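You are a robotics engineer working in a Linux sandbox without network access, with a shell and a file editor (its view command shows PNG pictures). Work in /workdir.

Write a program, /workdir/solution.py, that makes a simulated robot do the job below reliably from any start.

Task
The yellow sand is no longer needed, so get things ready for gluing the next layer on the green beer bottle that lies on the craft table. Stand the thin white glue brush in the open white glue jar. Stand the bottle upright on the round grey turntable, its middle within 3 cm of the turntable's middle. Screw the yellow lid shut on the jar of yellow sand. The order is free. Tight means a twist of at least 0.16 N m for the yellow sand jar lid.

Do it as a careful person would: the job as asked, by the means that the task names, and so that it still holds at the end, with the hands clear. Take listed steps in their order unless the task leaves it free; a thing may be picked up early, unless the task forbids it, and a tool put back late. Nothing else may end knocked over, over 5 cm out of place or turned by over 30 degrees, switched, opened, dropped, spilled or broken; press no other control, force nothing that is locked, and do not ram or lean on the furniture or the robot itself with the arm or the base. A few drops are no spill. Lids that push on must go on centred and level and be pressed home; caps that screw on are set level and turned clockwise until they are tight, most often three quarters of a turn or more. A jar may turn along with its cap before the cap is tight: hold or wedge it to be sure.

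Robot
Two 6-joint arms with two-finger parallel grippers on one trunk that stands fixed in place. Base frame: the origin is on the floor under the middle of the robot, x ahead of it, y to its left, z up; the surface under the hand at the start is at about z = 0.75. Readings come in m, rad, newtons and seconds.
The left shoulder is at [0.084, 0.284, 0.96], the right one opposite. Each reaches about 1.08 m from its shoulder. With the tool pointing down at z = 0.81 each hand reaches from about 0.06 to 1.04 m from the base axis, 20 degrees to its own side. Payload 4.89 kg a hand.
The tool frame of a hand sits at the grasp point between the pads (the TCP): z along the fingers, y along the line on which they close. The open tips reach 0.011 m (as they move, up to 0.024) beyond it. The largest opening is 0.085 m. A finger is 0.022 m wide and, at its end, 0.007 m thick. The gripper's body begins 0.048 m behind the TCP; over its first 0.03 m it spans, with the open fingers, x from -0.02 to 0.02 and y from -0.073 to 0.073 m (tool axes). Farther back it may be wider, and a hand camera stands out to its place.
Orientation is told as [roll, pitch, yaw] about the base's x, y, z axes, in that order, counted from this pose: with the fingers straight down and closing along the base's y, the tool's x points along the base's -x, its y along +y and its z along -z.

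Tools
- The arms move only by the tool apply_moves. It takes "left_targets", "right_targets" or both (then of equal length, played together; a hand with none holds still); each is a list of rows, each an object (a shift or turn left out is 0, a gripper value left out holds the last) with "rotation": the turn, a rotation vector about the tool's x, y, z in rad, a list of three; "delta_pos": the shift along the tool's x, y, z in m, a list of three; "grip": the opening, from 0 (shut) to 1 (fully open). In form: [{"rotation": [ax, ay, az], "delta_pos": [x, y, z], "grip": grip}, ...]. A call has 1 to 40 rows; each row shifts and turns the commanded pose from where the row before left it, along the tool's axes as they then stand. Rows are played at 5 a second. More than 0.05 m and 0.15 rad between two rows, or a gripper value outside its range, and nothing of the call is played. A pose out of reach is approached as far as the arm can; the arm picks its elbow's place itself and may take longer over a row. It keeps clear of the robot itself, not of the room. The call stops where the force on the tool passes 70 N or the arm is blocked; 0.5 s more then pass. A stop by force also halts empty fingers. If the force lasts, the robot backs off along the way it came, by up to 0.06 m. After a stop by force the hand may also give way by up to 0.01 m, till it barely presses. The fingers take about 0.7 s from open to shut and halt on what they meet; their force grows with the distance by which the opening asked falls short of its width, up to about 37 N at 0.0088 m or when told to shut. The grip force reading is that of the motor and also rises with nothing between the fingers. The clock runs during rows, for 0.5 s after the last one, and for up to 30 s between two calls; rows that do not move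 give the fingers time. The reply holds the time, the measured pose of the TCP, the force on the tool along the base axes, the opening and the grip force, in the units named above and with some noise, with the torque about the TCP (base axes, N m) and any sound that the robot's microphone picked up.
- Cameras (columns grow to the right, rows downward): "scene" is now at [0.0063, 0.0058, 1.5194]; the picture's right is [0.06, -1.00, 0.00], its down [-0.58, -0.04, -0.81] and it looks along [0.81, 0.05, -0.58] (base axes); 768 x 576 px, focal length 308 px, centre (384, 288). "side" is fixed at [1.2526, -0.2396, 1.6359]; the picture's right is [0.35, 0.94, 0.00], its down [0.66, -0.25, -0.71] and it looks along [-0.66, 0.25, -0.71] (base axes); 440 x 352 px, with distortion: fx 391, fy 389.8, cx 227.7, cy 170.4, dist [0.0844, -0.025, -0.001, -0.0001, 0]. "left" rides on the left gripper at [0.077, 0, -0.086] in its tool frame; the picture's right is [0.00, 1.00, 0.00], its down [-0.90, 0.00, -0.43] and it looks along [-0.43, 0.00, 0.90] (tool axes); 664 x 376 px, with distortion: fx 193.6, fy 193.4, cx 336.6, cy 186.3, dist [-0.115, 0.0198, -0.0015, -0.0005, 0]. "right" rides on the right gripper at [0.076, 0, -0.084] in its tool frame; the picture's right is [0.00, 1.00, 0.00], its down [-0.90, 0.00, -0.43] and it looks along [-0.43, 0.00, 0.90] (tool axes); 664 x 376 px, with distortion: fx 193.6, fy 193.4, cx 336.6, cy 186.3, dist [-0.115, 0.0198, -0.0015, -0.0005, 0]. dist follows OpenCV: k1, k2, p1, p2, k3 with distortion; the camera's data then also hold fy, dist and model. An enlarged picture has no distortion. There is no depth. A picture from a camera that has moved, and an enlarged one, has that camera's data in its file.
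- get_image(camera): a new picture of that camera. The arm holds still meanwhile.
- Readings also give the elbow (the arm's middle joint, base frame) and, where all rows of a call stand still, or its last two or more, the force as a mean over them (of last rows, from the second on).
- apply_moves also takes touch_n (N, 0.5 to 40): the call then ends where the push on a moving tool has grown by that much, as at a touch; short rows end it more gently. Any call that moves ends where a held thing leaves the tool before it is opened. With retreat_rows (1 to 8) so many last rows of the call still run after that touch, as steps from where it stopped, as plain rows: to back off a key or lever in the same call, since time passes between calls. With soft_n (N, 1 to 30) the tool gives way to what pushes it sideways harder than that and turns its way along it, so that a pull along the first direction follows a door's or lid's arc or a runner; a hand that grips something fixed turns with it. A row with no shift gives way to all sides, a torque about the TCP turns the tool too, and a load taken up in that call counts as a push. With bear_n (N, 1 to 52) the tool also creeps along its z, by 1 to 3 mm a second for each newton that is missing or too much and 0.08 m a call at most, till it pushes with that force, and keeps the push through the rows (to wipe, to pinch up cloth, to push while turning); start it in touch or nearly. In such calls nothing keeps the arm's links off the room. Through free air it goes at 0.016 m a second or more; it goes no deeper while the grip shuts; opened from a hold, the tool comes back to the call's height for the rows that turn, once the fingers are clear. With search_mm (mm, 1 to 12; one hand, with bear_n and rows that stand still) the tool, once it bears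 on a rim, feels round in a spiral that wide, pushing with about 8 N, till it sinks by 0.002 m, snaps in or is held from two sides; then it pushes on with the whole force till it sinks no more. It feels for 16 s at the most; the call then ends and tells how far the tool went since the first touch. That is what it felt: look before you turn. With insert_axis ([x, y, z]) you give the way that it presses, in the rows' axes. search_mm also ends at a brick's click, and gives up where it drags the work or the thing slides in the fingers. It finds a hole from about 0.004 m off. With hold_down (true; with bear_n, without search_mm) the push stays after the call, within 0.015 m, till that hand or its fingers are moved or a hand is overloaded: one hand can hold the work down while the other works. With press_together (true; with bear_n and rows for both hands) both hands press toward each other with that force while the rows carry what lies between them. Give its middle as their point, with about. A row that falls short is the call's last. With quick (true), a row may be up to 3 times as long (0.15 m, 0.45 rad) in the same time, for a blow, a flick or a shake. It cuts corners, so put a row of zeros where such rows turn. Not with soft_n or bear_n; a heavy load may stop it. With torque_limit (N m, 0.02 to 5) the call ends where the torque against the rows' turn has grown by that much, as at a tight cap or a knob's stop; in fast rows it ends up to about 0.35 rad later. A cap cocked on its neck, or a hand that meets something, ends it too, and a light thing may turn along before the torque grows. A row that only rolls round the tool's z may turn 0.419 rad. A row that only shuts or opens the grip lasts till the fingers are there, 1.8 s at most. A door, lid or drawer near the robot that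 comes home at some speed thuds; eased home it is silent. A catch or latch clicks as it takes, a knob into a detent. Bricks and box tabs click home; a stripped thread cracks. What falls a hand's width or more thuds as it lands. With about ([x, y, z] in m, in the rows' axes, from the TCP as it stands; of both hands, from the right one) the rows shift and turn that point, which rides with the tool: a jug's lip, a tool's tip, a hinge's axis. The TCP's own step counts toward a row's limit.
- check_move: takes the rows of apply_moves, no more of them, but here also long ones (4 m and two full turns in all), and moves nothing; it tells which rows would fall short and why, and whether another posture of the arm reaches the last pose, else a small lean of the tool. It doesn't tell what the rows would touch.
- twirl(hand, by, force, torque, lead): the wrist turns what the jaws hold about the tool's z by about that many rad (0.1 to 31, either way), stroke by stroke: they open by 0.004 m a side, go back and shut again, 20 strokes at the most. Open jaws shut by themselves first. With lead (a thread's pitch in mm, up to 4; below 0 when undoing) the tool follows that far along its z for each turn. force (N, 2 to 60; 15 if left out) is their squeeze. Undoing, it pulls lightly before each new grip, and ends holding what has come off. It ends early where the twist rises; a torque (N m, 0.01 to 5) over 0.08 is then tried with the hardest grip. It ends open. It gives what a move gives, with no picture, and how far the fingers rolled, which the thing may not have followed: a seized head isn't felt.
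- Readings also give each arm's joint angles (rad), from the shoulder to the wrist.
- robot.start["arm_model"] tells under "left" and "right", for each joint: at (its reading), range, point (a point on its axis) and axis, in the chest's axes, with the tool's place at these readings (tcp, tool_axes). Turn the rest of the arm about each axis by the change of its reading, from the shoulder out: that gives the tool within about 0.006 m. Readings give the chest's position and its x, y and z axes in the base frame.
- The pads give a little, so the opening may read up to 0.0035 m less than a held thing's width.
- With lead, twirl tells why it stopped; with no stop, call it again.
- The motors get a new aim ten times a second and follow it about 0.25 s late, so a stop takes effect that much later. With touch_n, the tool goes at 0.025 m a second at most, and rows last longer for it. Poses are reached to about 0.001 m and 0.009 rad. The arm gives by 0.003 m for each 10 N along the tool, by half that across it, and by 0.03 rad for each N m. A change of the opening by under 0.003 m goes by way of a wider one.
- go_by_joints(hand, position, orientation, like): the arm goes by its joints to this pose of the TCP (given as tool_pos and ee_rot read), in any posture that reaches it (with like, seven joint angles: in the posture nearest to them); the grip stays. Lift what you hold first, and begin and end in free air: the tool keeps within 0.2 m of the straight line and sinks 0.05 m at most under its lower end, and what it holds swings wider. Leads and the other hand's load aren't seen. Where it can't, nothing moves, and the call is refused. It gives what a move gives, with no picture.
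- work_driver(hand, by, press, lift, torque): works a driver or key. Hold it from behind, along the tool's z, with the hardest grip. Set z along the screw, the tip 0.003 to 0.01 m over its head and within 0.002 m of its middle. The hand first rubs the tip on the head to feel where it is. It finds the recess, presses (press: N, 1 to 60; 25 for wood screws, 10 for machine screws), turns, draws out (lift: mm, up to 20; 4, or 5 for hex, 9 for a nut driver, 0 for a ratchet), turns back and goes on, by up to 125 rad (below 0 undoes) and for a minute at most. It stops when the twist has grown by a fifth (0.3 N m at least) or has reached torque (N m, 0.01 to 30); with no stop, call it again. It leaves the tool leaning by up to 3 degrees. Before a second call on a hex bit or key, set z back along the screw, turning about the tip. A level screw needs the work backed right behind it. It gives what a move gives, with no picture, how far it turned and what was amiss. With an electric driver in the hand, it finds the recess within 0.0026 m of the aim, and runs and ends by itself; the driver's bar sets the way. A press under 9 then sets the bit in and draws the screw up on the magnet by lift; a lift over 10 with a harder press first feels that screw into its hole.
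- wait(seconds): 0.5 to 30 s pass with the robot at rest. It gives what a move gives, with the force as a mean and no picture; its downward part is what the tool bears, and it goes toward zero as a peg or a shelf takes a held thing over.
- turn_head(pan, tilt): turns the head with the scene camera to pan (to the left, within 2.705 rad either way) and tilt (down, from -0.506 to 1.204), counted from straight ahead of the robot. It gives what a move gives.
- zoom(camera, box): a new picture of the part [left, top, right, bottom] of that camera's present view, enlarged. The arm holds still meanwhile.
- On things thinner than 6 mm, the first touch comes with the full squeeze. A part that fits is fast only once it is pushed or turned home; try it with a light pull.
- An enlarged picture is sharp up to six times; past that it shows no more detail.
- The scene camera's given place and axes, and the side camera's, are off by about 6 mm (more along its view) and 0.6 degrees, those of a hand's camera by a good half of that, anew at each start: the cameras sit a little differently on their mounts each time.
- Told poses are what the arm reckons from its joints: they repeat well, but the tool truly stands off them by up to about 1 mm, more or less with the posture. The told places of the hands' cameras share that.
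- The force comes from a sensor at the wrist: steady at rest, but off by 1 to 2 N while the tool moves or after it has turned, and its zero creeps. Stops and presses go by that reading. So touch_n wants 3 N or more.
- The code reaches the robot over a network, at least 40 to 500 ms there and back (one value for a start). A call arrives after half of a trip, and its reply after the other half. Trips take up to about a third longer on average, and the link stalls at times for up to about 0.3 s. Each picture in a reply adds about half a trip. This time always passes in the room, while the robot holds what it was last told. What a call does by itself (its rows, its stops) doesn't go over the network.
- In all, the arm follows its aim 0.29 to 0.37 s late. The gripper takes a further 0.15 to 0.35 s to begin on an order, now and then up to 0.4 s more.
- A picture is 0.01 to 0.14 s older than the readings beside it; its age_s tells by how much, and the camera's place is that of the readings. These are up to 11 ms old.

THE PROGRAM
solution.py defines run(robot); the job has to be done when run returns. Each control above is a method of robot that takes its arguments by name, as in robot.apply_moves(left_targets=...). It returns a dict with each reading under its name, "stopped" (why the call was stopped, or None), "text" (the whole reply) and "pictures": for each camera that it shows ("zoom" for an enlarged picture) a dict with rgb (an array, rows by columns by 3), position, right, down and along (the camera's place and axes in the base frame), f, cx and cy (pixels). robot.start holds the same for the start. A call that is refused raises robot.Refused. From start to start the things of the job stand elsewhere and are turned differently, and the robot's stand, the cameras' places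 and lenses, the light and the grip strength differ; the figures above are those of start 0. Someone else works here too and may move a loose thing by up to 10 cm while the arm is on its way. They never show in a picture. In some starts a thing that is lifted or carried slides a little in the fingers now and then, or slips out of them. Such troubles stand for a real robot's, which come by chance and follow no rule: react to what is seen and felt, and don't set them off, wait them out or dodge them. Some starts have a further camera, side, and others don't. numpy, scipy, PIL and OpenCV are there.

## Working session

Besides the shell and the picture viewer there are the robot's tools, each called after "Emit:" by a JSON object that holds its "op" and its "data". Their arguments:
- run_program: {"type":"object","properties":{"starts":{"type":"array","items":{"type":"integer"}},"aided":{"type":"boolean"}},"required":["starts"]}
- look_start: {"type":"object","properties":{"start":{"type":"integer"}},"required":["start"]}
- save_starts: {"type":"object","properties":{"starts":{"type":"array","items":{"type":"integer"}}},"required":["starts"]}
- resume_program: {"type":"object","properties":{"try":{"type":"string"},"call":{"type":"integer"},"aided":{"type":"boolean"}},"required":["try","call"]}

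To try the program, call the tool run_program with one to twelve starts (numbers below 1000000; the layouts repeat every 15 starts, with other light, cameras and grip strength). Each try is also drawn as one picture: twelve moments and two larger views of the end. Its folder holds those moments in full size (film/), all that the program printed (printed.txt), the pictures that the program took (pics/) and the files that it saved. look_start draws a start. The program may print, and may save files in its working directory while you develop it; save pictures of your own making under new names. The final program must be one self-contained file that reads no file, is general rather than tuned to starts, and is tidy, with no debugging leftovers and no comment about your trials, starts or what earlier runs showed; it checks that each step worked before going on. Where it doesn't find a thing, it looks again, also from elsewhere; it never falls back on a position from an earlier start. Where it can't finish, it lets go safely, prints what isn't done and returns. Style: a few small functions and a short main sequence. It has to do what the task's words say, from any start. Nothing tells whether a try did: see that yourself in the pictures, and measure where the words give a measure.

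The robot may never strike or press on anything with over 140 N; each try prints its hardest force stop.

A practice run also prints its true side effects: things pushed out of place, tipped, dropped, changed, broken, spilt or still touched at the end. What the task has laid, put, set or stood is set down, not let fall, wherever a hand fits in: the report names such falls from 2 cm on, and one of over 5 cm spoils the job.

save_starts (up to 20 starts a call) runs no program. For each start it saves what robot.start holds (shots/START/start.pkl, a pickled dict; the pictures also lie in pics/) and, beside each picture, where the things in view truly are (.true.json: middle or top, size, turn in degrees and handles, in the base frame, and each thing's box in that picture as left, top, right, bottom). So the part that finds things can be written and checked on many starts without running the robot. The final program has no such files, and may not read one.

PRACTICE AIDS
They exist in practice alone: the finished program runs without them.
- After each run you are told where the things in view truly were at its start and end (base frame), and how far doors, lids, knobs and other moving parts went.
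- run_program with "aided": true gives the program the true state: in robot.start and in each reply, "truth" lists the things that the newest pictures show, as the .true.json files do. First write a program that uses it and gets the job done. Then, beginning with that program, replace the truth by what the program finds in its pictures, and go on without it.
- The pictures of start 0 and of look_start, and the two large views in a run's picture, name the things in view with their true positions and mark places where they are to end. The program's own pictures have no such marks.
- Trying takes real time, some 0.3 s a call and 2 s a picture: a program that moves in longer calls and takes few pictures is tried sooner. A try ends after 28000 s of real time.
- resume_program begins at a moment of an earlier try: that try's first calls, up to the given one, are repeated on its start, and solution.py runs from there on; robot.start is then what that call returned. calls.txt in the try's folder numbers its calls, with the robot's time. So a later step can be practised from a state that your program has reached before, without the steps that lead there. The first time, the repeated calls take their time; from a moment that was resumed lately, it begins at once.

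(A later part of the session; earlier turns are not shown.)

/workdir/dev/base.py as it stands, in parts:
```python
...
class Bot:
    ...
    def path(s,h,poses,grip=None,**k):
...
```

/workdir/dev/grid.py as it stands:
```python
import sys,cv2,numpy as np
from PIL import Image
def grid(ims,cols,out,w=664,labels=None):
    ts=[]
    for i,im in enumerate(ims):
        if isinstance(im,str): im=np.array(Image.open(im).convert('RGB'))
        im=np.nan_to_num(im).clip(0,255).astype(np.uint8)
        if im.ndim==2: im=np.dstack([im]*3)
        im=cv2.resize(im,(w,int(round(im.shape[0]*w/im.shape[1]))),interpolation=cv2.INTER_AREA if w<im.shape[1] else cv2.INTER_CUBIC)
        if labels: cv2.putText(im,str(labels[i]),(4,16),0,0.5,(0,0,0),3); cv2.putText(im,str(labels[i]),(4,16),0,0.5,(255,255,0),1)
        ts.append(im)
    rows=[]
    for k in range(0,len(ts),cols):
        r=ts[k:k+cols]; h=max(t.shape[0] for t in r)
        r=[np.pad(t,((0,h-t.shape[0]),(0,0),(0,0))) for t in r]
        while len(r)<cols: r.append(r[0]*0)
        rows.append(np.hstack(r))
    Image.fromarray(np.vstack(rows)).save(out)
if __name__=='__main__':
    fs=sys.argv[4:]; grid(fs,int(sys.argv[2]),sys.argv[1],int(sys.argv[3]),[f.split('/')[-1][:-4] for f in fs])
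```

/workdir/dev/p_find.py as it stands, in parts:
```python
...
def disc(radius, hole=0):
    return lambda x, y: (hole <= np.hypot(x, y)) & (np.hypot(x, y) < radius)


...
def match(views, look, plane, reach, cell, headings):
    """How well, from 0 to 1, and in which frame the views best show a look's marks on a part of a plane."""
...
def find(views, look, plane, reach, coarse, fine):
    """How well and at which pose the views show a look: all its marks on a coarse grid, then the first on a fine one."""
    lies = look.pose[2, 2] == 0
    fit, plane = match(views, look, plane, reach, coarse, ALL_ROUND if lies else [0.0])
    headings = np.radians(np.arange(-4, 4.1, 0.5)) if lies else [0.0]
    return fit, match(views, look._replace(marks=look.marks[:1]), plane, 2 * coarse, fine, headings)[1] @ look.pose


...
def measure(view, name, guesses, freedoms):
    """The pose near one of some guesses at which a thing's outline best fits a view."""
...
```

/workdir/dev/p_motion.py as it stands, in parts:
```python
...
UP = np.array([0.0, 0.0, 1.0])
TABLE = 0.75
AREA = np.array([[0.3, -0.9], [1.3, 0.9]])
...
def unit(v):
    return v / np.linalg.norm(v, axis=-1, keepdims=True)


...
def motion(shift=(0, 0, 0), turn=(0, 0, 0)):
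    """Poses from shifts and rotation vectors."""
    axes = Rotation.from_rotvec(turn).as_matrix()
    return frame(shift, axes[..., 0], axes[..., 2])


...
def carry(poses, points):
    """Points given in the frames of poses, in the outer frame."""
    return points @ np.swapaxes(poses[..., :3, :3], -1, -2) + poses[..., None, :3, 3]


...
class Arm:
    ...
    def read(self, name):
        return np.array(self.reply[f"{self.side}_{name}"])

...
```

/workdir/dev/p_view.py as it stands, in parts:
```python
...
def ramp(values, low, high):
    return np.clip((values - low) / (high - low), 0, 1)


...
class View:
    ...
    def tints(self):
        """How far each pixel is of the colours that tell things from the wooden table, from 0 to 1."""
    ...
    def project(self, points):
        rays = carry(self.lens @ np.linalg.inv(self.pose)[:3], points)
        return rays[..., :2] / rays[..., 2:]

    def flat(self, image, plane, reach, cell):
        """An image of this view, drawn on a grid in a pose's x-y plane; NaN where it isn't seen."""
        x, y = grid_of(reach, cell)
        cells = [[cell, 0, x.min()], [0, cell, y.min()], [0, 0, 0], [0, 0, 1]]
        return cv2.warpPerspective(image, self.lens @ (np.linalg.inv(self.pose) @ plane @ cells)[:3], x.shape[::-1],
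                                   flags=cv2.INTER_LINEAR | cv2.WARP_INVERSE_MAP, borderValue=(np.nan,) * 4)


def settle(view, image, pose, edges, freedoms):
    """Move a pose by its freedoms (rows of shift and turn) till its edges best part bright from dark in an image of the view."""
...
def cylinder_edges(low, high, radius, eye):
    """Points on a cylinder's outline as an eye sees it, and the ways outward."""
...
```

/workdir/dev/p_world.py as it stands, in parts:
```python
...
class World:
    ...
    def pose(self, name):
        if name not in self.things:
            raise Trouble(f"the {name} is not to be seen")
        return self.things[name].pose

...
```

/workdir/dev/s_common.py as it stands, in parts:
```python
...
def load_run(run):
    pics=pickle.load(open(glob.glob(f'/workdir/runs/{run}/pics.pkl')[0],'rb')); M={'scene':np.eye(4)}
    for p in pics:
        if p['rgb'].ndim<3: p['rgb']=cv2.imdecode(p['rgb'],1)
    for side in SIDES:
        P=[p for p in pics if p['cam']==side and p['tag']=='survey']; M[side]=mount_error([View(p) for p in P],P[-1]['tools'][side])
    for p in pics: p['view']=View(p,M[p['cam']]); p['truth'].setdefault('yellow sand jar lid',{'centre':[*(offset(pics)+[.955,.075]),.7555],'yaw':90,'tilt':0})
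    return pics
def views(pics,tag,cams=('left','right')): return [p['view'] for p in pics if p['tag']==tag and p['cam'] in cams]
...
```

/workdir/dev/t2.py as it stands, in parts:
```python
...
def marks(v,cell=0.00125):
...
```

```bash
cd /workdir; cat > dev/s33.py <<'E'
exec(open('/workdir/dev/s_common.py').read())
import os
from PIL import Image
S=[]
for run in sorted(glob.glob('/workdir/runs/039_start*')+glob.glob('/workdir/runs/03[04]_start*')+glob.glob('/workdir/runs/027_start*')):
    pics=load_run(os.path.basename(run))
    for i,p in enumerate(pics):
        if p['tag']!='close' or p['cam']=='scene' or 'dist' in p and np.any(p['dist']): continue
        t=p['truth']['yellow sand jar lid']; c=np.array(t['centre']); tool=p['tools'][p['cam']]
        d=np.linalg.norm(tool[:3,3]-c); px=p['view'].project(c[None])[0]
        if c[2]<0.76 and d<0.13 and 0<px[0]<p['rgb'].shape[1] and 0<px[1]<p['rgb'].shape[0]: kind='table'
        elif c[2]<0.81 and d<0.04: kind='hand'
        else: continue
        v=p['view']; v.__dict__.pop('tints',None)
        S.append((run[-11:]+f':{i}',kind,t['tilt'],v,motion(c-0.0055*UP),tool))
pickle.dump(S,open('/tmp/hol2.pkl','wb')); print(len(S))
E
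python dev/s33.py; cat > dev/s34.py <<'E'
exec(open('/workdir/dev/s_common.py').read())
from PIL import Image
S=pickle.load(open('/tmp/hol2.pkl','rb')); W=[]
for a,kind,tilt,v,P,tool in S:
    if kind!='table': continue
    r=[find([v],Look('lid',0.024,0,0,[(t,0.006,disc(0.024))]),P,0.12,0.002,0.0004) for t in ('bright yellow','yellow')]
    h=[match([v],HOLLOW,q[1],0.004,0.0005,[0.0])[0] for q in r]
    print(a,kind,tilt,'slope',np.degrees(np.arcsin(-tool[2,2])).round(),*[f'{q[0]:.2f} {((q[1]-P)[:2,3]*1000).round(1)}' for q in r],np.round(h,3))
    W.append(np.nan_to_num(v.flat(v.rgb,P@motion(0.011*UP),0.04,0.0005)).astype(np.uint8))
while len(W)%8: W.append(W[0]*0)
Image.fromarray(np.vstack([np.hstack(W[i:i+8]) for i in range(0,len(W),8)])).save('/workdir/out/hol.png')
E
python dev/s34.py
```

```text
53
027_start13:25 table 0 slope 70.0 0.88 [ 1.2 -0.4] 0.84 [ 1.6 -0.4] [0. 0.]
027_start69:25 table 0 slope 61.0 0.89 [-0.4  0. ] 0.85 [-0.4 -0.8] [0. 0.]
027_start70:25 table 0 slope 79.0 0.79 [-1.2  2. ] 0.72 [-1.2  1.2] [0.003 0.   ]
027_start71:25 table 0 slope 53.0 0.90 [ 1.6 -0.4] 0.87 [2. 0.] [0.    0.002]
027_start71:79 table 0 slope 53.0 0.88 [1.2 0. ] 0.86 [1.6 0. ] [0. 0.]
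027_start72:25 table 0 slope 79.0 0.88 [-1.6 -2. ] 0.81 [-0.4 -1.6] [0.002 0.001]
027_start74:25 table 0 slope 70.0 0.84 [-0.8 -0.4] 0.77 [-0.8 -0.4] [0. 0.]
030_start75:25 table 0 slope 62.0 0.14 [-1.2 -0.4] 0.20 [1.2 0.4] [0.065 0.06 ]
030_start75:51 table 0 slope 70.0 0.85 [-0.8  0.8] 0.85 [-0.4  0.4] [0. 0.]
030_start76:25 table 0 slope 62.0 0.54 [1.2 2.4] 0.54 [2.4 4.4] [0.032 0.01 ]
030_start76:26 table 0 slope 44.0 0.81 [0.4 0.8] 0.79 [0.8 1.2] [0.    0.007]
030_start76:53 table 0 slope 62.0 0.86 [0.  1.6] 0.83 [0.4 1.6] [0.    0.003]
030_start79:25 table 0 slope 70.0 0.59 [-2.8  0.4] 0.55 [-2.4  0.4] [0.021 0.021]
030_start79:26 table 0 slope 70.0 0.89 [-1.6 -0.8] 0.82 [-1.2 -0.8] [0.003 0.003]
030_start83:25 table 0 slope 70.0 0.84 [-0.4 -0.8] 0.82 [ 0.4 -0.8] [0.    0.009]
030_start83:51 table 0 slope 61.0 0.84 [-0.4 -1.2] 0.81 [-0.4 -1.2] [0. 0.]
034_start77:25 table 0 slope 70.0 0.87 [ 0.  -0.8] 0.80 [ 0.4 -0.8] [0. 0.]
034_start78:25 table 0 slope 70.0 0.89 [-2.   1.2] 0.81 [-1.6  1.2] [0. 0.]
034_start78:51 table 0 slope 70.0 0.89 [-1.6  1.6] 0.81 [-1.6  1.2] [0. 0.]
034_start80:25 table 0 slope 70.0 0.86 [0.8 0. ] 0.83 [ 1.2 -0.4] [0. 0.]
034_start81:25 table 0 slope 70.0 0.81 [-0.8  2.8] 0.81 [-0.4  2.4] [0. 0.]
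034_start82:25 table 0 slope 61.0 0.88 [ 0.4 -1.2] 0.86 [ 0.8 -1.6] [0. 0.]
034_start86:25 table 0 slope 53.0 0.90 [1.2 2. ] 0.88 [1.6 2. ] [0. 0.]
39_start100:25 table 0 slope 78.0 0.78 [-2.4 -0.8] 0.78 [-2.4 -1.2] [0.002 0.   ]
039_start86:25 table 0 slope 53.0 0.87 [1.2 1.2] 0.87 [1.6 1.2] [0. 0.]
039_start86:52 table 180 slope 53.0 0.44 [1.6 1.2] 0.82 [2.  1.2] [0.152 0.152]
039_start86:80 table 0 slope 53.0 0.94 [0. 2.] 0.89 [0.4 2. ] [0. 0.]
039_start86:130 table 180 slope 78.0 0.44 [-0.4  2.8] 0.78 [ 15.6 -63.2] [0.121 0.037]
039_start87:25 table 0 slope 78.0 0.89 [0.  1.6] 0.79 [1.2 2.4] [0.004 0.   ]
039_start87:52 table 180 slope 78.0 0.36 [0.  1.2] 0.78 [1.6 1.6] [0.14  0.141]
039_start87:78 table 180 slope 78.0 0.36 [0.  1.2] 0.79 [1.6 2. ] [0.14  0.138]
039_start87:104 table 180 slope 78.0 0.38 [0.  1.2] 0.77 [1.6 1.6] [0.14 0.14]
039_start89:25 table 0 slope 70.0 0.90 [-2.4 -1.6] 0.85 [-2.  -1.6] [0. 0.]
039_start89:52 table 180 slope 61.0 0.51 [-1.2 -2. ] 0.82 [-0.4 -2. ] [0.15  0.152]
039_start90:25 table 0 slope 70.0 0.80 [-1.6  0.4] 0.75 [-1.2  0.4] [0. 0.]
039_start90:52 table 0 slope 78.0 0.89 [-1.6  1.6] 0.78 [-1.2  1.6] [0.007 0.004]
039_start91:25 table 0 slope 70.0 0.86 [-1.2  0. ] 0.84 [-0.8  0. ] [0.003 0.006]
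039_start91:52 table 180 slope 62.0 0.46 [-0.4 -0.4] 0.79 [0.4 0. ] [0.141 0.142]
039_start92:25 table 0 slope 70.0 0.87 [ 0.8 -0.4] 0.81 [ 0.8 -0.8] [0. 0.]
039_start92:52 table 180 slope 79.0 0.42 [0.4 0. ] 0.62 [1.6 0. ] [0.159 0.159]
```

View /workdir/out/hol.png

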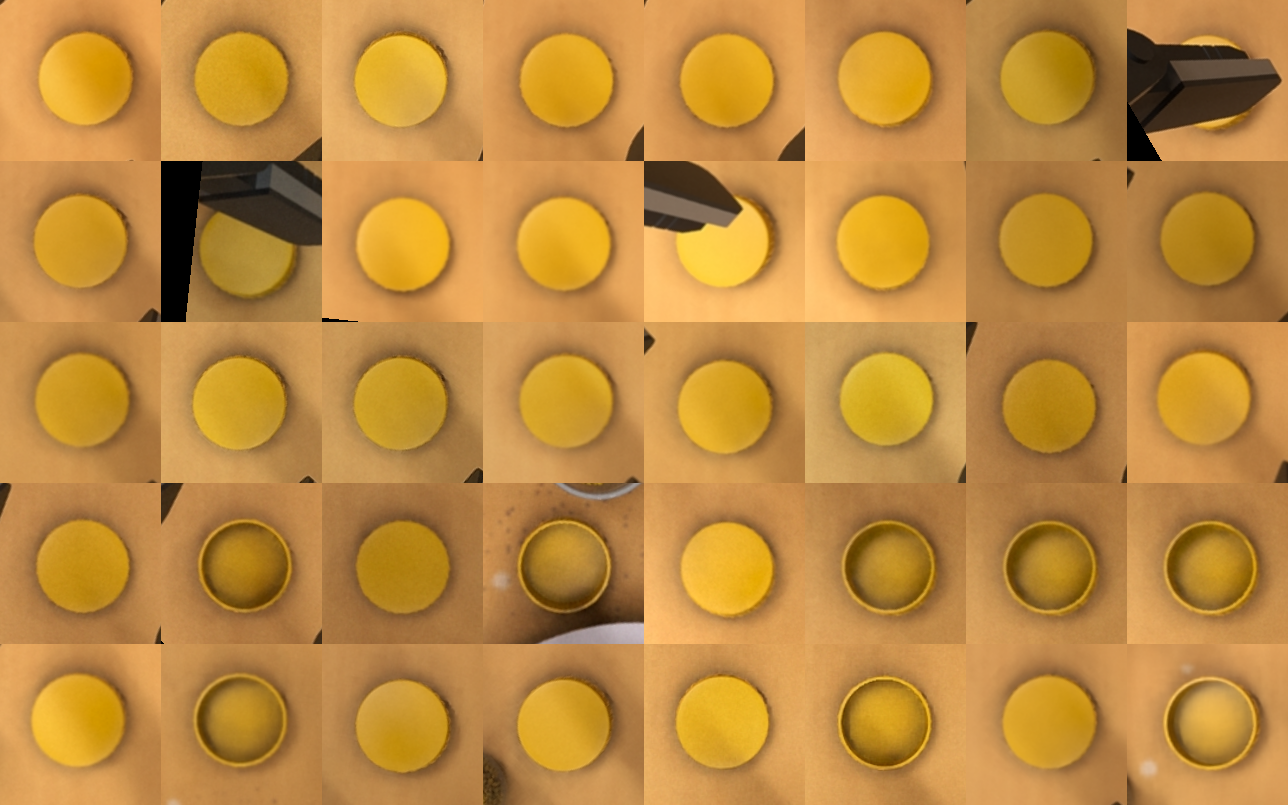

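```bash
cd /workdir; cat > dev/s35.py <<'E'
exec(open('/workdir/dev/s_common.py').read())
import os
from PIL import Image
S=[]
for run in sorted(glob.glob('/workdir/runs/039_start*')+glob.glob('/workdir/runs/03[04]_start*')+glob.glob('/workdir/runs/027_start*')):
    pics=load_run(os.path.basename(run)); n=0
    for i,p in enumerate(pics):
        if p['tag']!='close' or p['cam']=='scene' or 'dist' in p and np.any(p['dist']): continue
        c=np.array(p['truth']['yellow sand jar lid']['centre']); j=np.array(p['truth']['yellow sand jar']['centre']); tool=p['tools'][p['cam']]
        if np.linalg.norm(tool[:3,3]-c)<0.04 and 0.85<c[2]<1 and np.linalg.norm((j-c)[:2])<0.15 and j[2]<0.8 and n<3:
            v=p['view']; v.__dict__.pop('tints',None); n+=1
            S.append((run[-11:]+f':{i}',v,motion(j-0.039*UP),tool))
pickle.dump(S,open('/tmp/jar2.pkl','wb')); print(len(S))
W=[]
for a,v,P,tool in S:
    L=LOOKS['open jar']; f,Q=find([v],L,P,0.12,0.002,0.0004)
    parts=[match([v],L._replace(marks=[m]),P,0.004,0.001,[0.0])[0] for m in L.marks]
    print(a,'slope',np.degrees(np.arcsin(-tool[2,2])).round(),f'{f:.2f}',((Q-P)[:2,3]*1000).round(1),np.round(parts,2),'elev',np.degrees(np.arcsin(unit(v.pose[:3,3]-P[:3,3]-0.078*UP)[2])).round())
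    if f<0.42: W.append(cv2.resize(v.rgb.astype(np.uint8),(400,226)))
while len(W)%3: W.append(W[0]*0)
Image.fromarray(np.vstack([np.hstack(W[i:i+3]) for i in range(0,len(W),3)])).save('/workdir/out/jar2.png')
E
python dev/s35.py
```

```text
34
027_start13:26 slope 70.0 0.56 [1.2 1.2] [0.74 0.41] elev 85.0
027_start69:26 slope 61.0 0.40 [0. 0.] [0.8  0.39] elev 79.0
027_start69:28 slope 61.0 0.42 [0.4 0.4] [0.75 0.37] elev 78.0
027_start69:30 slope 61.0 0.42 [0.  0.4] [0.77 0.37] elev 78.0
027_start70:26 slope 78.0 0.47 [-1.2  0.8] [0.73 0.32] elev 89.0
027_start71:26 slope 53.0 0.38 [0.  0.8] [0.66 0.29] elev 71.0
027_start71:28 slope 53.0 0.32 [0.  0.8] [0.68 0.3 ] elev 72.0
027_start71:30 slope 52.0 0.33 [-0.4  0.8] [0.66 0.29] elev 72.0
027_start72:26 slope 78.0 0.59 [ 0.4 -0.4] [0.72 0.34] elev 89.0
027_start74:26 slope 70.0 0.65 [ 0.  -0.8] [0.73 0.4 ] elev 86.0
030_start75:52 slope 70.0 0.59 [-1.6 -0.4] [0.72 0.48] elev 82.0
030_start76:27 slope 44.0 0.19 [0.4 2.4] [0.36 0.23] elev 69.0
030_start76:54 slope 61.0 0.45 [-0.4  2. ] [0.72 0.43] elev 79.0
030_start79:27 slope 70.0 0.34 [0.4 0.8] [0.38 0.28] elev 65.0
030_start79:28 slope 70.0 0.67 [-0.4  0. ] [0.77 0.47] elev 85.0
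030_start83:52 slope 61.0 0.44 [-0.8 -0.4] [0.78 0.42] elev 78.0
034_start77:26 slope 70.0 0.66 [-0.4  0. ] [0.79 0.53] elev 83.0
034_start78:52 slope 70.0 0.54 [-0.4 -0.8] [0.79 0.33] elev 85.0
034_start80:26 slope 70.0 0.66 [0.  1.2] [0.81 0.4 ] elev 87.0
034_start80:28 slope 70.0 0.63 [0.4 1.2] [0.82 0.41] elev 87.0
034_start80:30 slope 70.0 0.64 [0.4 1.2] [0.78 0.42] elev 86.0
034_start81:26 slope 70.0 0.66 [0.  2.4] [0.82 0.53] elev 82.0
034_start82:26 slope 61.0 0.45 [ 0.  -0.8] [0.72 0.38] elev 77.0
034_start86:26 slope 52.0 0.35 [-0.8  0.4] [0.63 0.35] elev 71.0
39_start100:27 slope 79.0 0.53 [-0.4 -1.2] [0.76 0.34] elev 87.0
39_start100:29 slope 78.0 0.51 [-1.2 -1.2] [0.75 0.34] elev 89.0
039_start86:54 slope 53.0 0.30 [0.  2.4] [0.66 0.39] elev 71.0
039_start86:82 slope 53.0 0.29 [0.  2.4] [0.66 0.39] elev 71.0
039_start86:84 slope 53.0 0.30 [0.  2.4] [0.65 0.4 ] elev 70.0
039_start89:54 slope 61.0 0.55 [ 0.  -2.8] [0.75 0.5 ] elev 80.0
039_start90:54 slope 78.0 0.53 [-0.4  0.8] [0.73 0.33] elev 89.0
039_start91:54 slope 62.0 0.44 [-1.6 -0.4] [0.7  0.31] elev 77.0
039_start91:56 slope 61.0 0.41 [-1.6 -0.4] [0.72 0.31] elev 77.0
039_start91:58 slope 61.0 0.41 [-1.6  0. ] [0.74 0.3 ] elev 76.0
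```

View /workdir/out/jar2.png

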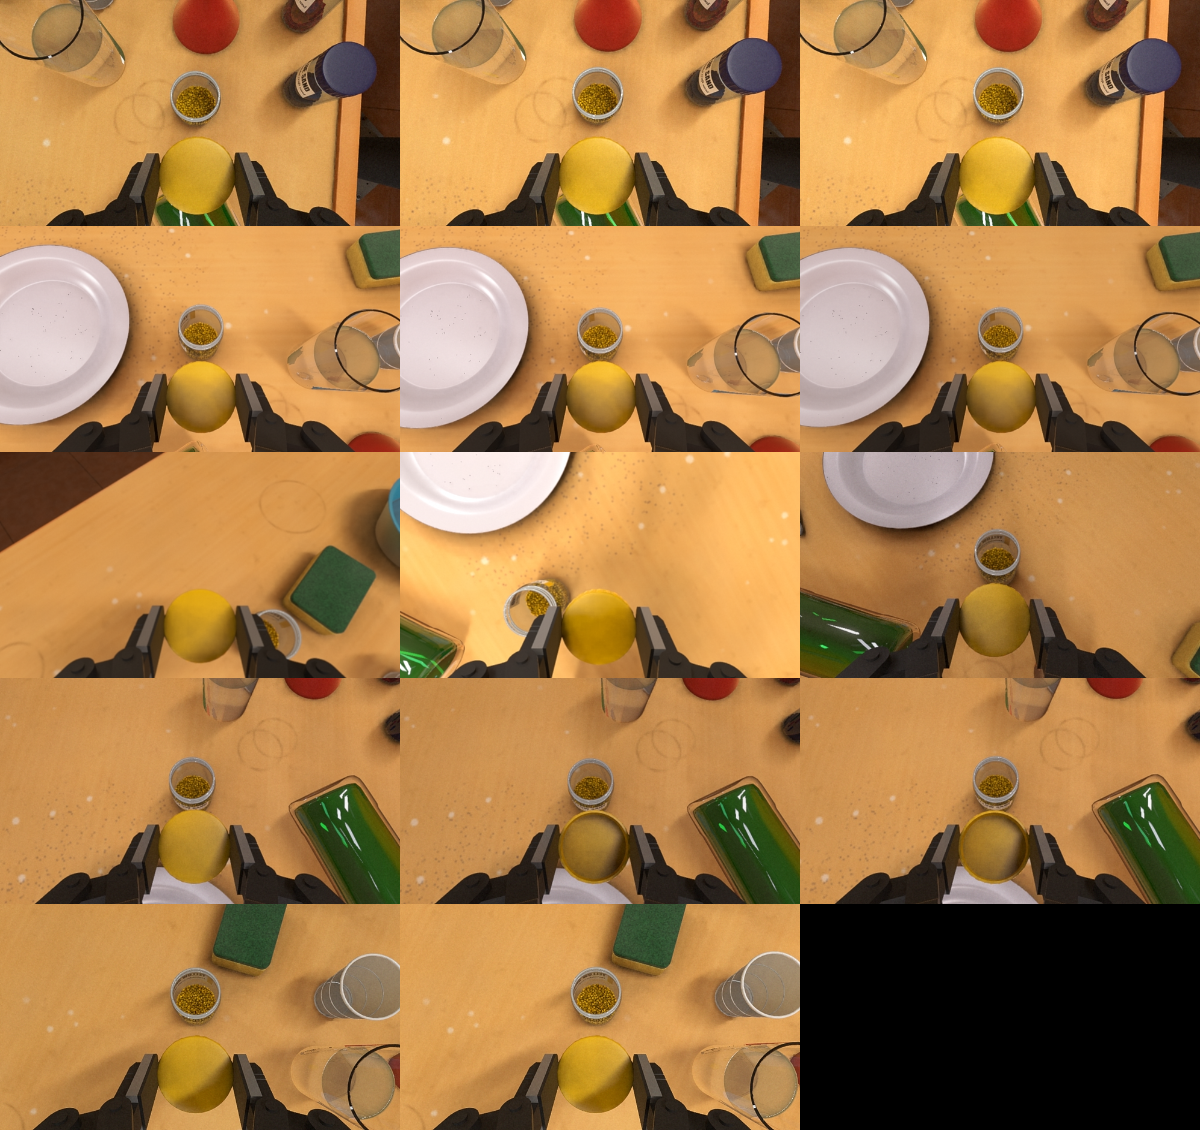

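```bash
cd /workdir; cat > dev/s36.py <<'E'
exec(open('/workdir/dev/s_common.py').read())
S=pickle.load(open('/tmp/jar2.pkl','rb')); S=[s for s in S if not s[0].endswith(('76:27','79:27'))]
L=LOOKS['open jar']
def second(v,L,P):
    # best fit with the jar painted out
    import copy; w=copy.copy(v); T={}
    px=v.project(np.array([P[:3,3]+z*UP for z in (0.0,0.04,0.078)])); 
    for k,t in v.tints.items():
        t=t.copy(); m=np.zeros(t.shape,np.uint8)
        for q in px: cv2.circle(m,tuple(int(a) for a in q),int(0.03*v.lens[0,0]/np.linalg.norm(v.pose[:3,3]-P[:3,3]-0.078*UP)),1,-1)
        t[m>0]=np.median(t); T[k]=t
    w.__dict__['tints']=T
    return match([w],L,P,0.12,0.002,[0.0])[0]
for h,r in ((0.022,0.02),(0.028,0.02),(0.034,0.02),(0.04,0.02),(0.028,0.018),(0.034,0.018),(0.04,0.018)):
    M=L._replace(marks=[L.marks[0],('yellow',h,disc(r))])
    f=np.array([find([v],M,P,0.12,0.002,0.0004)[0] for a,v,P,t in S]); g=np.array([second(v,M,P) for a,v,P,t in S])
    print(h,r,np.sort(f)[:6].round(2),np.median(f).round(2),'false',np.sort(g)[-4:].round(2),flush=True)
E
python dev/s36.py; ls dev/s2[0-9].py | xargs grep -l "open jar" 
```

```text
0.022 0.02 [0.29 0.3  0.3  0.32 0.33 0.35] 0.46 false [0.16 0.16 0.17 0.17]
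0.028 0.02 [0.41 0.42 0.44 0.45 0.46 0.47] 0.56 false [0.16 0.17 0.17 0.18]
0.034 0.02 [0.56 0.56 0.57 0.58 0.58 0.58] 0.65 false [0.17 0.18 0.18 0.19]
0.04 0.02 [0.5  0.5  0.51 0.52 0.53 0.54] 0.67 false [0.17 0.17 0.18 0.18]
0.028 0.018 [0.32 0.33 0.33 0.34 0.34 0.34] 0.4 false [0.15 0.16 0.16 0.17]
0.034 0.018 [0.4  0.4  0.4  0.41 0.42 0.43] 0.5 false [0.16 0.17 0.17 0.18]
0.04 0.018 [0.46 0.48 0.49 0.49 0.5  0.5 ] 0.59 false [0.17 0.17 0.18 0.19]
dev/s24.py
```

```bash
cd /workdir; cat > dev/s37.py <<'E'
exec(open('/workdir/dev/s_common.py').read())
import os
L=LOOKS['open jar']; table, reach = motion([*AREA.mean(0), TABLE]), np.array([0.4, 0.75])
for run in sys.argv[1:]:
    pics=load_run(os.path.basename(run)); out=[]
    for tag in ('survey','survey2'):
        V=views(pics,tag)
        if not V: continue
        T=[p for p in pics if p['tag']==tag][-1]['truth']; j=np.array(T['yellow sand jar']['centre']); cap=T['yellow sand jar lid']['centre'][2]>0.8
        for h in (0.022,0.028,0.034):
            f,Q=find(V,L._replace(marks=[L.marks[0],('yellow',h,disc(0.02))]),table,reach,0.004,0.0015)
            out.append(f'{f:.2f}/{np.linalg.norm(Q[:2,3]-j[:2])*1000:.0f}')
        out.append('capped' if cap else 'open')
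    print(run[-11:],*out,flush=True)
E
export OMP_NUM_THREADS=1; time (python dev/s37.py runs/034_start* runs/039_start9* > /tmp/a.txt & python dev/s37.py runs/027_start* runs/039_start8* > /tmp/b.txt; wait); cat /tmp/a.txt /tmp/b.txt
```

```text
034_start77 0.33/2 0.31/2 0.25/2 open 0.06/256 0.06/182 0.06/182 capped
034_start78 0.27/2 0.25/2 0.22/2 open 0.25/2 0.23/2 0.20/2 open
034_start80 0.18/4 0.18/4 0.15/4 open 0.06/2 0.06/240 0.06/240 capped
034_start81 0.16/3 0.15/3 0.13/4 open 0.05/231 0.05/231 0.06/231 capped
034_start82 0.19/3 0.17/3 0.15/3 open 0.05/501 0.05/501 0.05/501 capped
034_start86 0.25/3 0.24/3 0.22/3 open 0.05/257 0.05/257 0.06/257 capped
039_start90 0.14/2 0.12/2 0.12/2 open 0.12/2 0.10/2 0.09/2 open
039_start91 0.28/4 0.26/4 0.22/4 open 0.27/4 0.26/4 0.21/4 open
039_start92 0.30/3 0.27/3 0.22/3 open 0.30/3 0.26/3 0.22/3 open
027_start13 0.22/5 0.20/5 0.18/4 open 0.06/335 0.06/228 0.07/228 capped
027_start69 0.36/2 0.36/2 0.35/2 open 0.06/5 0.06/5 0.06/5 capped
027_start70 0.20/3 0.20/3 0.18/3 open 0.06/304 0.05/304 0.05/293 capped
027_start71 0.17/4 0.15/4 0.13/4 open 0.17/4 0.15/4 0.13/4 open
027_start72 0.28/1 0.25/1 0.21/0 open 0.06/274 0.06/165 0.07/165 capped
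027_start74 0.31/3 0.29/3 0.26/3 open 0.06/334 0.06/334 0.06/334 capped
039_start86 0.25/2 0.25/2 0.23/2 open 0.26/2 0.24/2 0.22/2 open
039_start87 0.33/1 0.30/1 0.26/1 open 0.35/1 0.32/1 0.27/1 open
039_start89 0.25/3 0.23/3 0.20/3 open 0.24/3 0.21/3 0.17/3 open
real	0m52.317s
user	1m10.239s
sys	0m32.306s
```

```bash
cd /workdir; cat > dev/s38.py <<'E'
exec(open('/workdir/dev/s_common.py').read())
import os,re
for run in sorted(glob.glob('/workdir/runs/039_start*')+glob.glob('/workdir/runs/03[04]_start*')+glob.glob('/workdir/runs/027_start*')):
    pics=pickle.load(open(run+'/pics.pkl','rb'))
    for line in open(run+'/log.txt'):
        m=re.match(r'\[(\d+)\] press (.*)',line)
        if not m: continue
        p=min([p for p in pics if p['cam']!='scene'],key=lambda p:abs(p['t']-int(m[1]))); T=p['truth']; l=T['yellow sand jar lid']; j=T['yellow sand jar']
        if l['tilt']>90: continue
        print(run[-11:],m[2],'true',(1000*(np.array(l['centre'])-j['centre']-[0,0,0.0395])).round(1),'tilt',l['tilt'],j['tilt'],'slope',np.degrees(np.arcsin(-p['tools'][p['cam']][2,2])).round())
E
python dev/s38.py; grep -n "" runs/035_start100/calls.txt | sed -n 70,100p | cut -c1-220
```

```text
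027_start13 True [0.277 1.597] true [0.  0.  0.5] tilt 0 0 slope 70.0
027_start69 True [6.789 7.674] true [1.  1.  5.5] tilt 0 0 slope 61.0
027_start69 True [5.469 6.356] true [0.  3.  4.5] tilt 0 0 slope 61.0
027_start69 True [0.929 0.922] true [0.  0.  0.5] tilt 0 0 slope 61.0
027_start70 True [-1.522  0.356] true [0.  0.  0.5] tilt 0 0 slope 78.0
027_start71 True [4.758 5.654] true [-2.   0.   4.5] tilt 0 0 slope 53.0
027_start71 True [4.698 5.548] true [-3.   0.   5.5] tilt 0 0 slope 53.0
027_start71 True [4.438 4.678] true [-2.   0.   4.5] tilt 0 0 slope 52.0
027_start71 True [5.098 5.061] true [-2.   1.   5.5] tilt 0 0 slope 53.0
027_start71 True [5.778 4.731] true [-4.  -1.   4.5] tilt 0 0 slope 52.0
027_start71 True [4.298 5.142] true [-1.  -2.   5.5] tilt 0 0 slope 53.0
027_start71 True [5.198 6.111] true [-2.   2.   4.5] tilt 0 0 slope 52.0
027_start71 True [5.198 4.056] true [-4.  -3.   5.5] tilt 0 0 slope 53.0
027_start71 True [4.358 5.208] true [0.  1.  4.5] tilt 0 0 slope 53.0
027_start71 True [4.918 3.894] true [-5.   0.   4.5] tilt 0 0 slope 53.0
027_start71 True [4.778 5.674] true [-1.  -3.   5.5] tilt 0 0 slope 53.0
027_start71 True [4.338 5.233] true [-2.   3.   4.5] tilt 0 0 slope 53.0
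027_start71 True [5.158 4.02 ] true [-6.  -1.   5.5] tilt 1 0 slope 53.0
027_start71 True [4.618 4.605] true [1.  0.  4.5] tilt 0 0 slope 53.0
027_start71 True [5.218 6.111] true [-2.   2.   4.5] tilt 0 0 slope 53.0
027_start71 True [6.978 5.871] true [-2.   2.   4.5] tilt 0 0 slope 53.0
027_start71 True [6.638 7.518] true [-2.   1.   4.5] tilt 0 0 slope 53.0
027_start71 True [4.718 5.018] true [-1.   3.   5.5] tilt 0 0 slope 53.0
027_start71 True [4.698 5.57 ] true [-3.   1.   4.5] tilt 0 0 slope 53.0
027_start71 True [-0.182  0.673] true [0.  0.  0.5] tilt 0 0 slope 53.0
027_start72 True [-0.042  0.634] true [0.  0.  0.5] tilt 0 0 slope 78.0
027_start74 True [1.637 2.76 ] true [0.  0.  0.5] tilt 0 0 slope 70.0
030_start75 True [0.377 1.496] true [0.  0.  0.5] tilt 0 0 slope 70.0
030_start76 True [0.329 1.219] true [0.  0.  0.5] tilt 0 0 slope 61.0
030_start79 True [0.017 0.899] true [0.  0.  0.5] tilt 0 0 slope 70.0
030_start83 True [-0.891 -0.358] true [0.  0.  0.5] tilt 0 0 slope 61.0
034_start77 True [0.677 2.518] true [1.  0.  0.5] tilt 1 1 slope 70.0
034_start78 True [-0.123  1.935] true [-1.   1.   0.5] tilt 0 0 slope 70.0
034_start80 True [3.417 5.299] true [1.  1.  4.5] tilt 0 0 slope 70.0
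034_start80 True [4.037 5.519] true [0.  1.  5.5] tilt 0 0 slope 70.0
034_start80 True [-0.383  0.637] true [ 0.  -1.   0.5] tilt 0 0 slope 70.0
034_start81 True [-0.423  1.581] true [0.  0.  0.5] tilt 0 0 slope 70.0
034_start82 True [-1.051 -0.885] true [0.  0.  0.5] tilt 0 0 slope 62.0
034_start86 True [-0.602  0.295] true [0.  0.  0.5] tilt 0 0 slope 53.0
39_start100 True [ 5.318 11.383] true [ 0.  -2.   5.5] tilt 1 0 slope 78.0
39_start100 True [2.138 6.281] true [ 0.  -2.   5.5] tilt 1 0 slope 79.0
039_start86 True [6.198 7.082] true [1.  0.  5.5] tilt 1 0 slope 79.0
039_start86 True [6.778 7.659] true [2.  1.  5.5] tilt 2 0 slope 79.0
039_start86 True [6.078 4.285] true [-2.   0.   9.5] tilt 13 0 slope 79.0
039_start86 True [ 4.038 15.405] true [-2.  -6.   9.5] tilt 13 0 slope 78.0
039_start86 True [ 0.678 -5.268] true [ 1.  -4.  11.5] tilt 21 0 slope 78.0
039_start89 True [0.109 0.714] true [0.  0.  0.5] tilt 0 0 slope 61.0
039_start90 True [0.638 1.508] true [-1.   0.  -0.5] tilt 2 2 slope 78.0
039_start91 True [6.269 6.325] true [-1.   0.   5.5] tilt 1 0 slope 62.0
039_start91 True [6.089 6.282] true [ 0.  -1.   5.5] tilt 1 0 slope 62.0
039_start91 True [4.209 6.038] true [-1.   1.   4.5] tilt 1 0 slope 61.0
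039_start91 True [5.669 6.176] true [ 0.  -2.   5.5] tilt 1 0 slope 62.0
039_start91 True [0.729 1.383] true [1.  1.  0.5] tilt 1 1 slope 61.0
70:70 136.4 s apply_moves
71:71 145.4 s apply_moves
72:72 150.7 s apply_moves
73:73 150.9 s zoom
74:74 160.4 s apply_moves
75:75 165.6 s apply_moves
76:76 167.1 s apply_moves
77:77 171.8 s apply_moves
78:78 172.1 s zoom
79:79 174.0 s apply_moves
80:80 176.0 s apply_moves
81:81 178.2 s apply_moves
82:82 185.3 s apply_moves
83:83 185.6 s zoom
84:84 187.5 s apply_moves
85:85 190.9 s apply_moves
86:86 193.5 s apply_moves
87:87 195.3 s apply_moves
88:88 205.3 s apply_moves
89:89 214.2 s apply_moves
90:90 216.3 s apply_moves
91:91 218.8 s apply_moves
92:92 225.6 s apply_moves
93:93 228.5 s apply_moves
94:94 230.2 s apply_moves
95:95 231.8 s apply_moves
96:96 233.7 s apply_moves
97:97 240.7 s apply_moves
98:98 241.7 s apply_moves
99:99 250.8 s apply_moves
100:100 259.7 s apply_moves
```

```bash
cd /workdir; for r in runs/034_start* runs/039_start* runs/027_start*; do echo $r $(grep -c twirl $r/log.txt); done | xargs -n 12; grep twirl runs/034_start77/log.txt | cut -c1-400; grep -n -e SLIDE -e press -e RECOVER -e 'let go' -e PERT -e hollow runs/039_start86/log.txt | tail -32 | cut -c1-200
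```

```text
runs/034_start77 4 runs/034_start78 4 runs/034_start80 4 runs/034_start81 4 runs/034_start82 4 runs/034_start86 4
runs/039_start100 4 runs/039_start86 0 runs/039_start87 0 runs/039_start89 4 runs/039_start90 4 runs/039_start91 4
runs/039_start92 0 runs/027_start13 1 runs/027_start69 1 runs/027_start70 1 runs/027_start71 1 runs/027_start72 1
runs/027_start74 1
[202] twirl {'stopped': None, 't': 201.8, 'fingers rolled': 1.204, 'strokes': 2}
[210] twirl {'stopped': None, 't': 209.8, 'fingers rolled': 1.204, 'strokes': 2}
[218] twirl {'stopped': None, 't': 217.8, 'fingers rolled': 1.204, 'strokes': 2}
[234] twirl {'stopped': 'the twist at the wrist rose to the torque asked for', 't': 233.8, 'fingers rolled': 0.663, 'strokes': 2}
12:[156] let go lid [0.3 0.2 1.2]a0.2t179 foot z 0.752
18:[245] hollow True 0.095 true tilt 179
21:[303] RECOVER the sand jar is no longer where it was ['run', 'shut_jar', 'put_lid_on', 'sight_goal', 'inspect', 'find_near']
22:[315] let go lid [ 0.4  1.4 -0.5]a0.2t1 foot z 0.75
28:[404] hollow True 0.049 true tilt 0
29:[414]   [414] SLIDE yellow sand jar lid by [-2.3 -1.4  0.5] at [0.809 0.076 1.104] tilt 47
35:[485] press True [5.758 6.645]
39:[499] press True [6.478 7.084]
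43:[511] press True [9.138 9.988]
47:[523] press True [7.538 8.407]
50:[536]   [536] SLIDE yellow sand jar lid by [-2.6  0.2 -0.3] at [0.879 0.09  0.839] tilt 164
52:[536] press True [8.818 9.657]
56:[548] press True [11.658 10.094]
60:[562] press True [6.858 8.961]
64:[574] press True [ 8.878 10.579]
68:[587] press True [ 8.658 10.502]
72:[599] press True [8.378 9.571]
73:[604]   [604] SLIDE yellow sand jar lid by [-4.8 -0.4  0.5] at [0.872 0.152 0.867] tilt 156
77:[612] press True [7.418 9.518]
82:[618] RECOVER the left hand was stopped (stopped in row 5 (left hand): the held thing left the tool; the commanded pose is now the measured one) ['run', 'shut_jar', 'put_lid_on', 'lid_sinks', 'carr
87:[701]   [701] SLIDE yellow sand jar by [-7.8 -0.1 38.3] at [0.877 0.088 0.789] tilt 0
89:[701] hollow True 0.096 true tilt 180
91:[730]   [730] SLIDE yellow sand jar lid by [ 0.   0.1 -2.3] at [0.661 0.103 1.1  ] tilt 20
96:[777] press True [6.198 7.082]
100:[790] press True [6.778 7.659]
101:[795]   [795] SLIDE yellow sand jar lid by [-1.5 -0.4 -4.4] at [0.837 0.042 0.87 ] tilt 10
105:[815] press True [6.078 4.285]
109:[829] press True [ 4.038 15.405]
112:[860]   [860] SLIDE yellow sand jar lid by [-0.1  0.5 -2.6] at [0.878 0.084 0.88 ] tilt 21
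114:[866] press True [ 0.678 -5.268]
115:[866] let go lid [  4.5  10.5 -16.8]a0.1t21 foot z 0.818
118:[879] RECOVER the sand jar is no longer where it was ['run', 'shut_jar', 'screw_lid', 'take', 'approach', 'inspect', 'find_near']
```

```bash
cd /workdir; grep -n -e measure -e press -e SLIDE runs/039_start100/log.txt | head -12 | cut -c1-160; cat > dev/s39.py <<'E'
exec(open('/workdir/dev/s_common.py').read())
import os
from PIL import Image
S=[]
for run in sorted(glob.glob('/workdir/runs/039_start*')+glob.glob('/workdir/runs/03[04]_start*')+glob.glob('/workdir/runs/027_start*')):
    pics=load_run(os.path.basename(run)); n=0
    for i,p in enumerate(pics):
        if p['tag']!='close' or p['cam']=='scene' or 'dist' in p and np.any(p['dist']): continue
        l=p['truth']['yellow sand jar lid']; c=np.array(l['centre']); j=np.array(p['truth']['yellow sand jar']['centre']); tool=p['tools'][p['cam']]
        if np.linalg.norm(tool[:3,3]-c)<0.04 and p['widths'][p['cam']]<0.05 and l['tilt']<90 and n<9:
            v=p['view']; v.__dict__.pop('tints',None); n+=1
            kind='press' if np.linalg.norm((j-c)[:2])<0.01 and c[2]<0.845 else 'lift' if c[2]<0.81 else 'sight'
            S.append((run[-11:]+f':{i}',kind,l['tilt'],v,motion(c-0.0055*UP),tool))
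pickle.dump(S,open('/tmp/lid3.pkl','wb')); print(len(S))
E
python dev/s39.py; cat > dev/s40.py <<'E'
exec(open('/workdir/dev/s_common.py').read())
from PIL import Image
S=pickle.load(open('/tmp/lid3.pkl','rb')); W=[]; E={}
for a,kind,tilt,v,P,tool in S:
    Q=measure(v,'lid',[P],ADRIFT); e=(Q-P)[:3,3]*1000; E.setdefault(a.split(':')[0],[]).append(f'{kind[0]}{e[2]:+.1f}'+(f'(t{tilt})' if tilt>3 else ''))
    if abs(e[2])>2 and tilt<4:
        img=np.ascontiguousarray(v.rgb.astype(np.uint8)); t=cv2.cvtColor((v.tints['yellow']*255).astype(np.uint8),cv2.COLOR_GRAY2RGB)
        pts=v.project(carry(Q,cylinder_edges(*OUTLINES['lid'][1],carry(np.linalg.inv(Q),v.pose[:3,3])[0])[0])); c=pts.mean(0).astype(int)
        for q in pts: cv2.circle(t,tuple(int(x) for x in q),1,(255,0,0),-1)
        cut=lambda im: cv2.getRectSubPix(im,(240,240),tuple(map(float,c)))
        W+= [cut(img),cut(t)]; print(a,kind,e.round(1))
for k,v in E.items(): print(k,*v)
while len(W)%6: W.append(W[0]*0)
Image.fromarray(np.vstack([np.hstack(W[i:i+6]) for i in range(0,len(W),6)])).save('/workdir/out/lid3.png')
E
python dev/s40.py
```

```text
6:[103] measure lid s64 shift [-0.628 -1.571 -0.898] [-1.1 -1.6 -0.2]a0.1t0
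8:[120]   [120] SLIDE yellow sand jar lid by [1.3 1.1 1.6] at [0.799 0.043 0.868] tilt 1
10:[120] measure lid s76 shift [-0.909 -0.442 -0.902] [-0.6 -0.8 -0.1]a0.2t1
11:[139] measure lid s41 shift [ 1.658 -3.812  6.08 ] [ 1.2 -3.6  5.9]a0.3t1
12:[139] press True [ 5.318 11.383]
14:[145] measure lid s57 shift [-1.809  3.44  -9.041] [-0.9 -0.2 -2.6]a0.0t1
15:[155] measure lid s40 shift [ 0.007 -0.791  4.139] [-1.2 -1.7  0.8]a0.1t1
16:[155] press True [2.138 6.281]
22:[207] measure lid s87 shift [-0.5  -1.5   0.12] [-1.5 -1.5  0.6]a0.0t0
26:[250]   [250] SLIDE yellow sand jar lid by [3.  0.1 0.4] at [0.621 0.1   1.135] tilt 1
36:[418]   [418] SLIDE beer bottle by [ 4.3 -0.3  3.2] at [ 0.587 -0.353  0.993] tilt 0
81
027_start74:26 sight [ 0.3 -0.2  2.1]
027_start74:27 press [1.2 0.1 2.2]
39_start100:29 sight [-0.9 -0.3 -2.5]
39_start100:30 press [ 0.8 -4.4  6.2]
039_start90:55 press [ 2.5 -5.1  8. ]
027_start13 s+0.4 p+1.2
027_start69 s+1.3 p+0.1 s+0.9 p+0.6 s+0.1 p+0.4
027_start70 s-1.8 p-0.3
027_start71 s-0.5 p+0.1 s+0.0 p-0.7 s-0.3 p+0.2 s-0.7 p-0.7 s+0.0
027_start72 s+0.6 p-0.0
027_start74 s+2.1 p+2.2
030_start75 s-0.1 p-0.1
030_start76 s+0.9 s+0.2 p-0.2
030_start79 s+0.0 s+0.3 p+0.9
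030_start83 s-0.6 p-0.2
034_start77 s-0.1 p+1.9
034_start78 s+1.0 p+1.4
034_start80 s-0.2 p+0.7 s+0.9 p+0.1 s-0.4 p+0.9
034_start81 s+0.3 p+1.2
034_start82 s-1.9 p-1.4
034_start86 s-0.7 p+0.9
39_start100 l+0.1 s+0.0 p+0.5 s-2.5 p+6.2
039_start86 l-0.1 s+0.9 l-1.1 s+0.9 p+0.9 s+0.9 p+0.0 s-4.6(t10) p+10.7(t13)
039_start87 l-0.6
039_start89 l-0.6 s-0.4 p-0.3
039_start90 l-0.3 l-0.9 s-1.1 p+8.0
039_start91 l+0.2 s+0.2 p-0.9 s-0.9 p+0.2 s+0.4 p+0.3 s-0.6 p+0.1
039_start92 l-1.1
```

View /workdir/out/lid3.png

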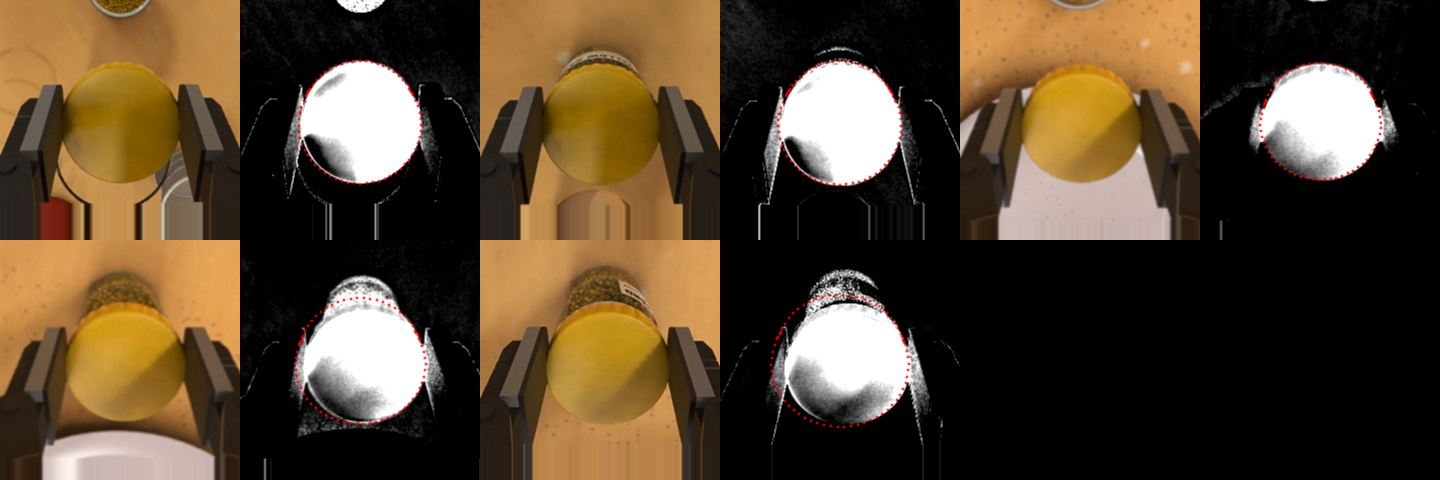

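```bash
cd /workdir; cat > dev/s41.py <<'E'
exec(open('/workdir/dev/s_common.py').read())
S=[s for s in pickle.load(open('/tmp/lid3.pkl','rb')) if s[2]<4]
def maps(v):
    rgb=v.rgb
    red, green, blue = np.moveaxis(np.log(rgb + 8), -1, 0); warm, sunny = red - green, green - blue
    light = rgb[..., 0] / np.percentile(rgb[..., 0], 80); wood = min(np.median(np.append(sunny[(light > 0.85) & (sunny > 0.25)], 0.5)), 0.5)
    hue=ramp(warm, -0.15, -0.05) * ramp(warm, 0.55, 0.4); y=v.tints['yellow']; y2=ramp(sunny/wood,1.1,1.5)*hue; y3=ramp(sunny/wood,1.05,1.6)*hue
    return {'y':y,'by':v.tints['bright yellow'],'y*.4-.6':y*ramp(light,.4,.6),'y*.3-.7':y*ramp(light,.3,.7),'y*.45-.55':y*ramp(light,.45,.55),'y2':y2,'y2*.4-.6':y2*ramp(light,.4,.6),'y3*.3-.7':y3*ramp(light,.3,.7),'y*light':y*light.clip(0,1),'y3*light':y3*light.clip(0,1)}
rng=np.random.default_rng(1); E={}; F={}
part=int(sys.argv[1])
for a,kind,tilt,v,P,tool in S:
    G=motion(rng.normal(0,0.0012,3))@P
    for k,m in list(maps(v).items())[part::2]:
        f,Q=settle(v,m,G,partial(cylinder_edges,*OUTLINES['lid'][1]),ADRIFT); e=(Q-P)[:3,3]; ahead=unit(tool[:3,2]*[1,1,0])
        E.setdefault(k,[]).append([e@ahead*1000,e@tool[:3,1]*1000,e[2]*1000]); F.setdefault(k,[]).append(f)
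for k,e in E.items():
    e=np.array(e); print(f'{k:10}','mean',e.mean(0).round(2),'sd',e.std(0).round(2),'z',np.sort(e[:,2])[[0,1,2,-3,-2,-1]].round(1),'fit',np.sort(F[k])[[0,1,len(e)//2]].round(2))
E
export OMP_NUM_THREADS=1; time (python dev/s41.py 0 > /tmp/a.txt & python dev/s41.py 1 > /tmp/b.txt; wait); cat /tmp/a.txt /tmp/b.txt
```

```text
y          mean [ 0.79 -0.08  0.19] sd [1.25 0.88 1.32] z [-2.4 -2.4 -1.9  2.4  5.9  6.3] fit [0.36 0.41 0.78]
y*.4-.6    mean [ 0.44  0.02 -0.52] sd [1.34 1.02 1.33] z [-6.9 -4.7 -3.6  1.1  1.5  2.3] fit [0.44 0.45 0.67]
y*.45-.55  mean [ 0.53  0.06 -0.47] sd [1.27 1.03 1.23] z [-6.9 -3.6 -3.3  1.1  1.4  2.4] fit [0.43 0.44 0.68]
y2*.4-.6   mean [ 0.75  0.05 -0.15] sd [1.5  0.99 2.29] z [-10.6  -9.5  -6.9   1.6   1.7   2.3] fit [0.34 0.39 0.65]
y*light    mean [ 0.6  -0.02 -0.45] sd [1.12 0.92 0.96] z [-3.3 -2.9 -2.4  1.5  1.6  2.3] fit [0.34 0.34 0.57]
by         mean [ 0.84  0.08 -1.92] sd [1.59 1.02 4.35] z [-14.8 -12.9 -11.    1.9   1.9   2.6] fit [0.28 0.29 0.5 ]
y*.3-.7    mean [ 0.54 -0.01 -0.45] sd [1.27 0.99 1.2 ] z [-6.3 -3.4 -3.4  1.6  1.6  1.8] fit [0.42 0.44 0.66]
y2         mean [ 1.07 -0.09  0.86] sd [1.3  0.91 1.5 ] z [-2.8 -2.1 -1.5  6.3  6.4  6.8] fit [0.32 0.36 0.67]
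y3*.3-.7   mean [0.68 0.01 0.14] sd [1.3  1.   1.32] z [-6.3 -3.9 -3.1  1.6  1.6  2.4] fit [0.4  0.42 0.61]
y3*light   mean [ 0.72 -0.01  0.  ] sd [1.22 0.95 1.12] z [-5.2 -2.8 -2.6  1.5  2.   2.1] fit [0.29 0.3  0.51]
real	0m29.110s
user	0m50.002s
sys	0m6.413s
```

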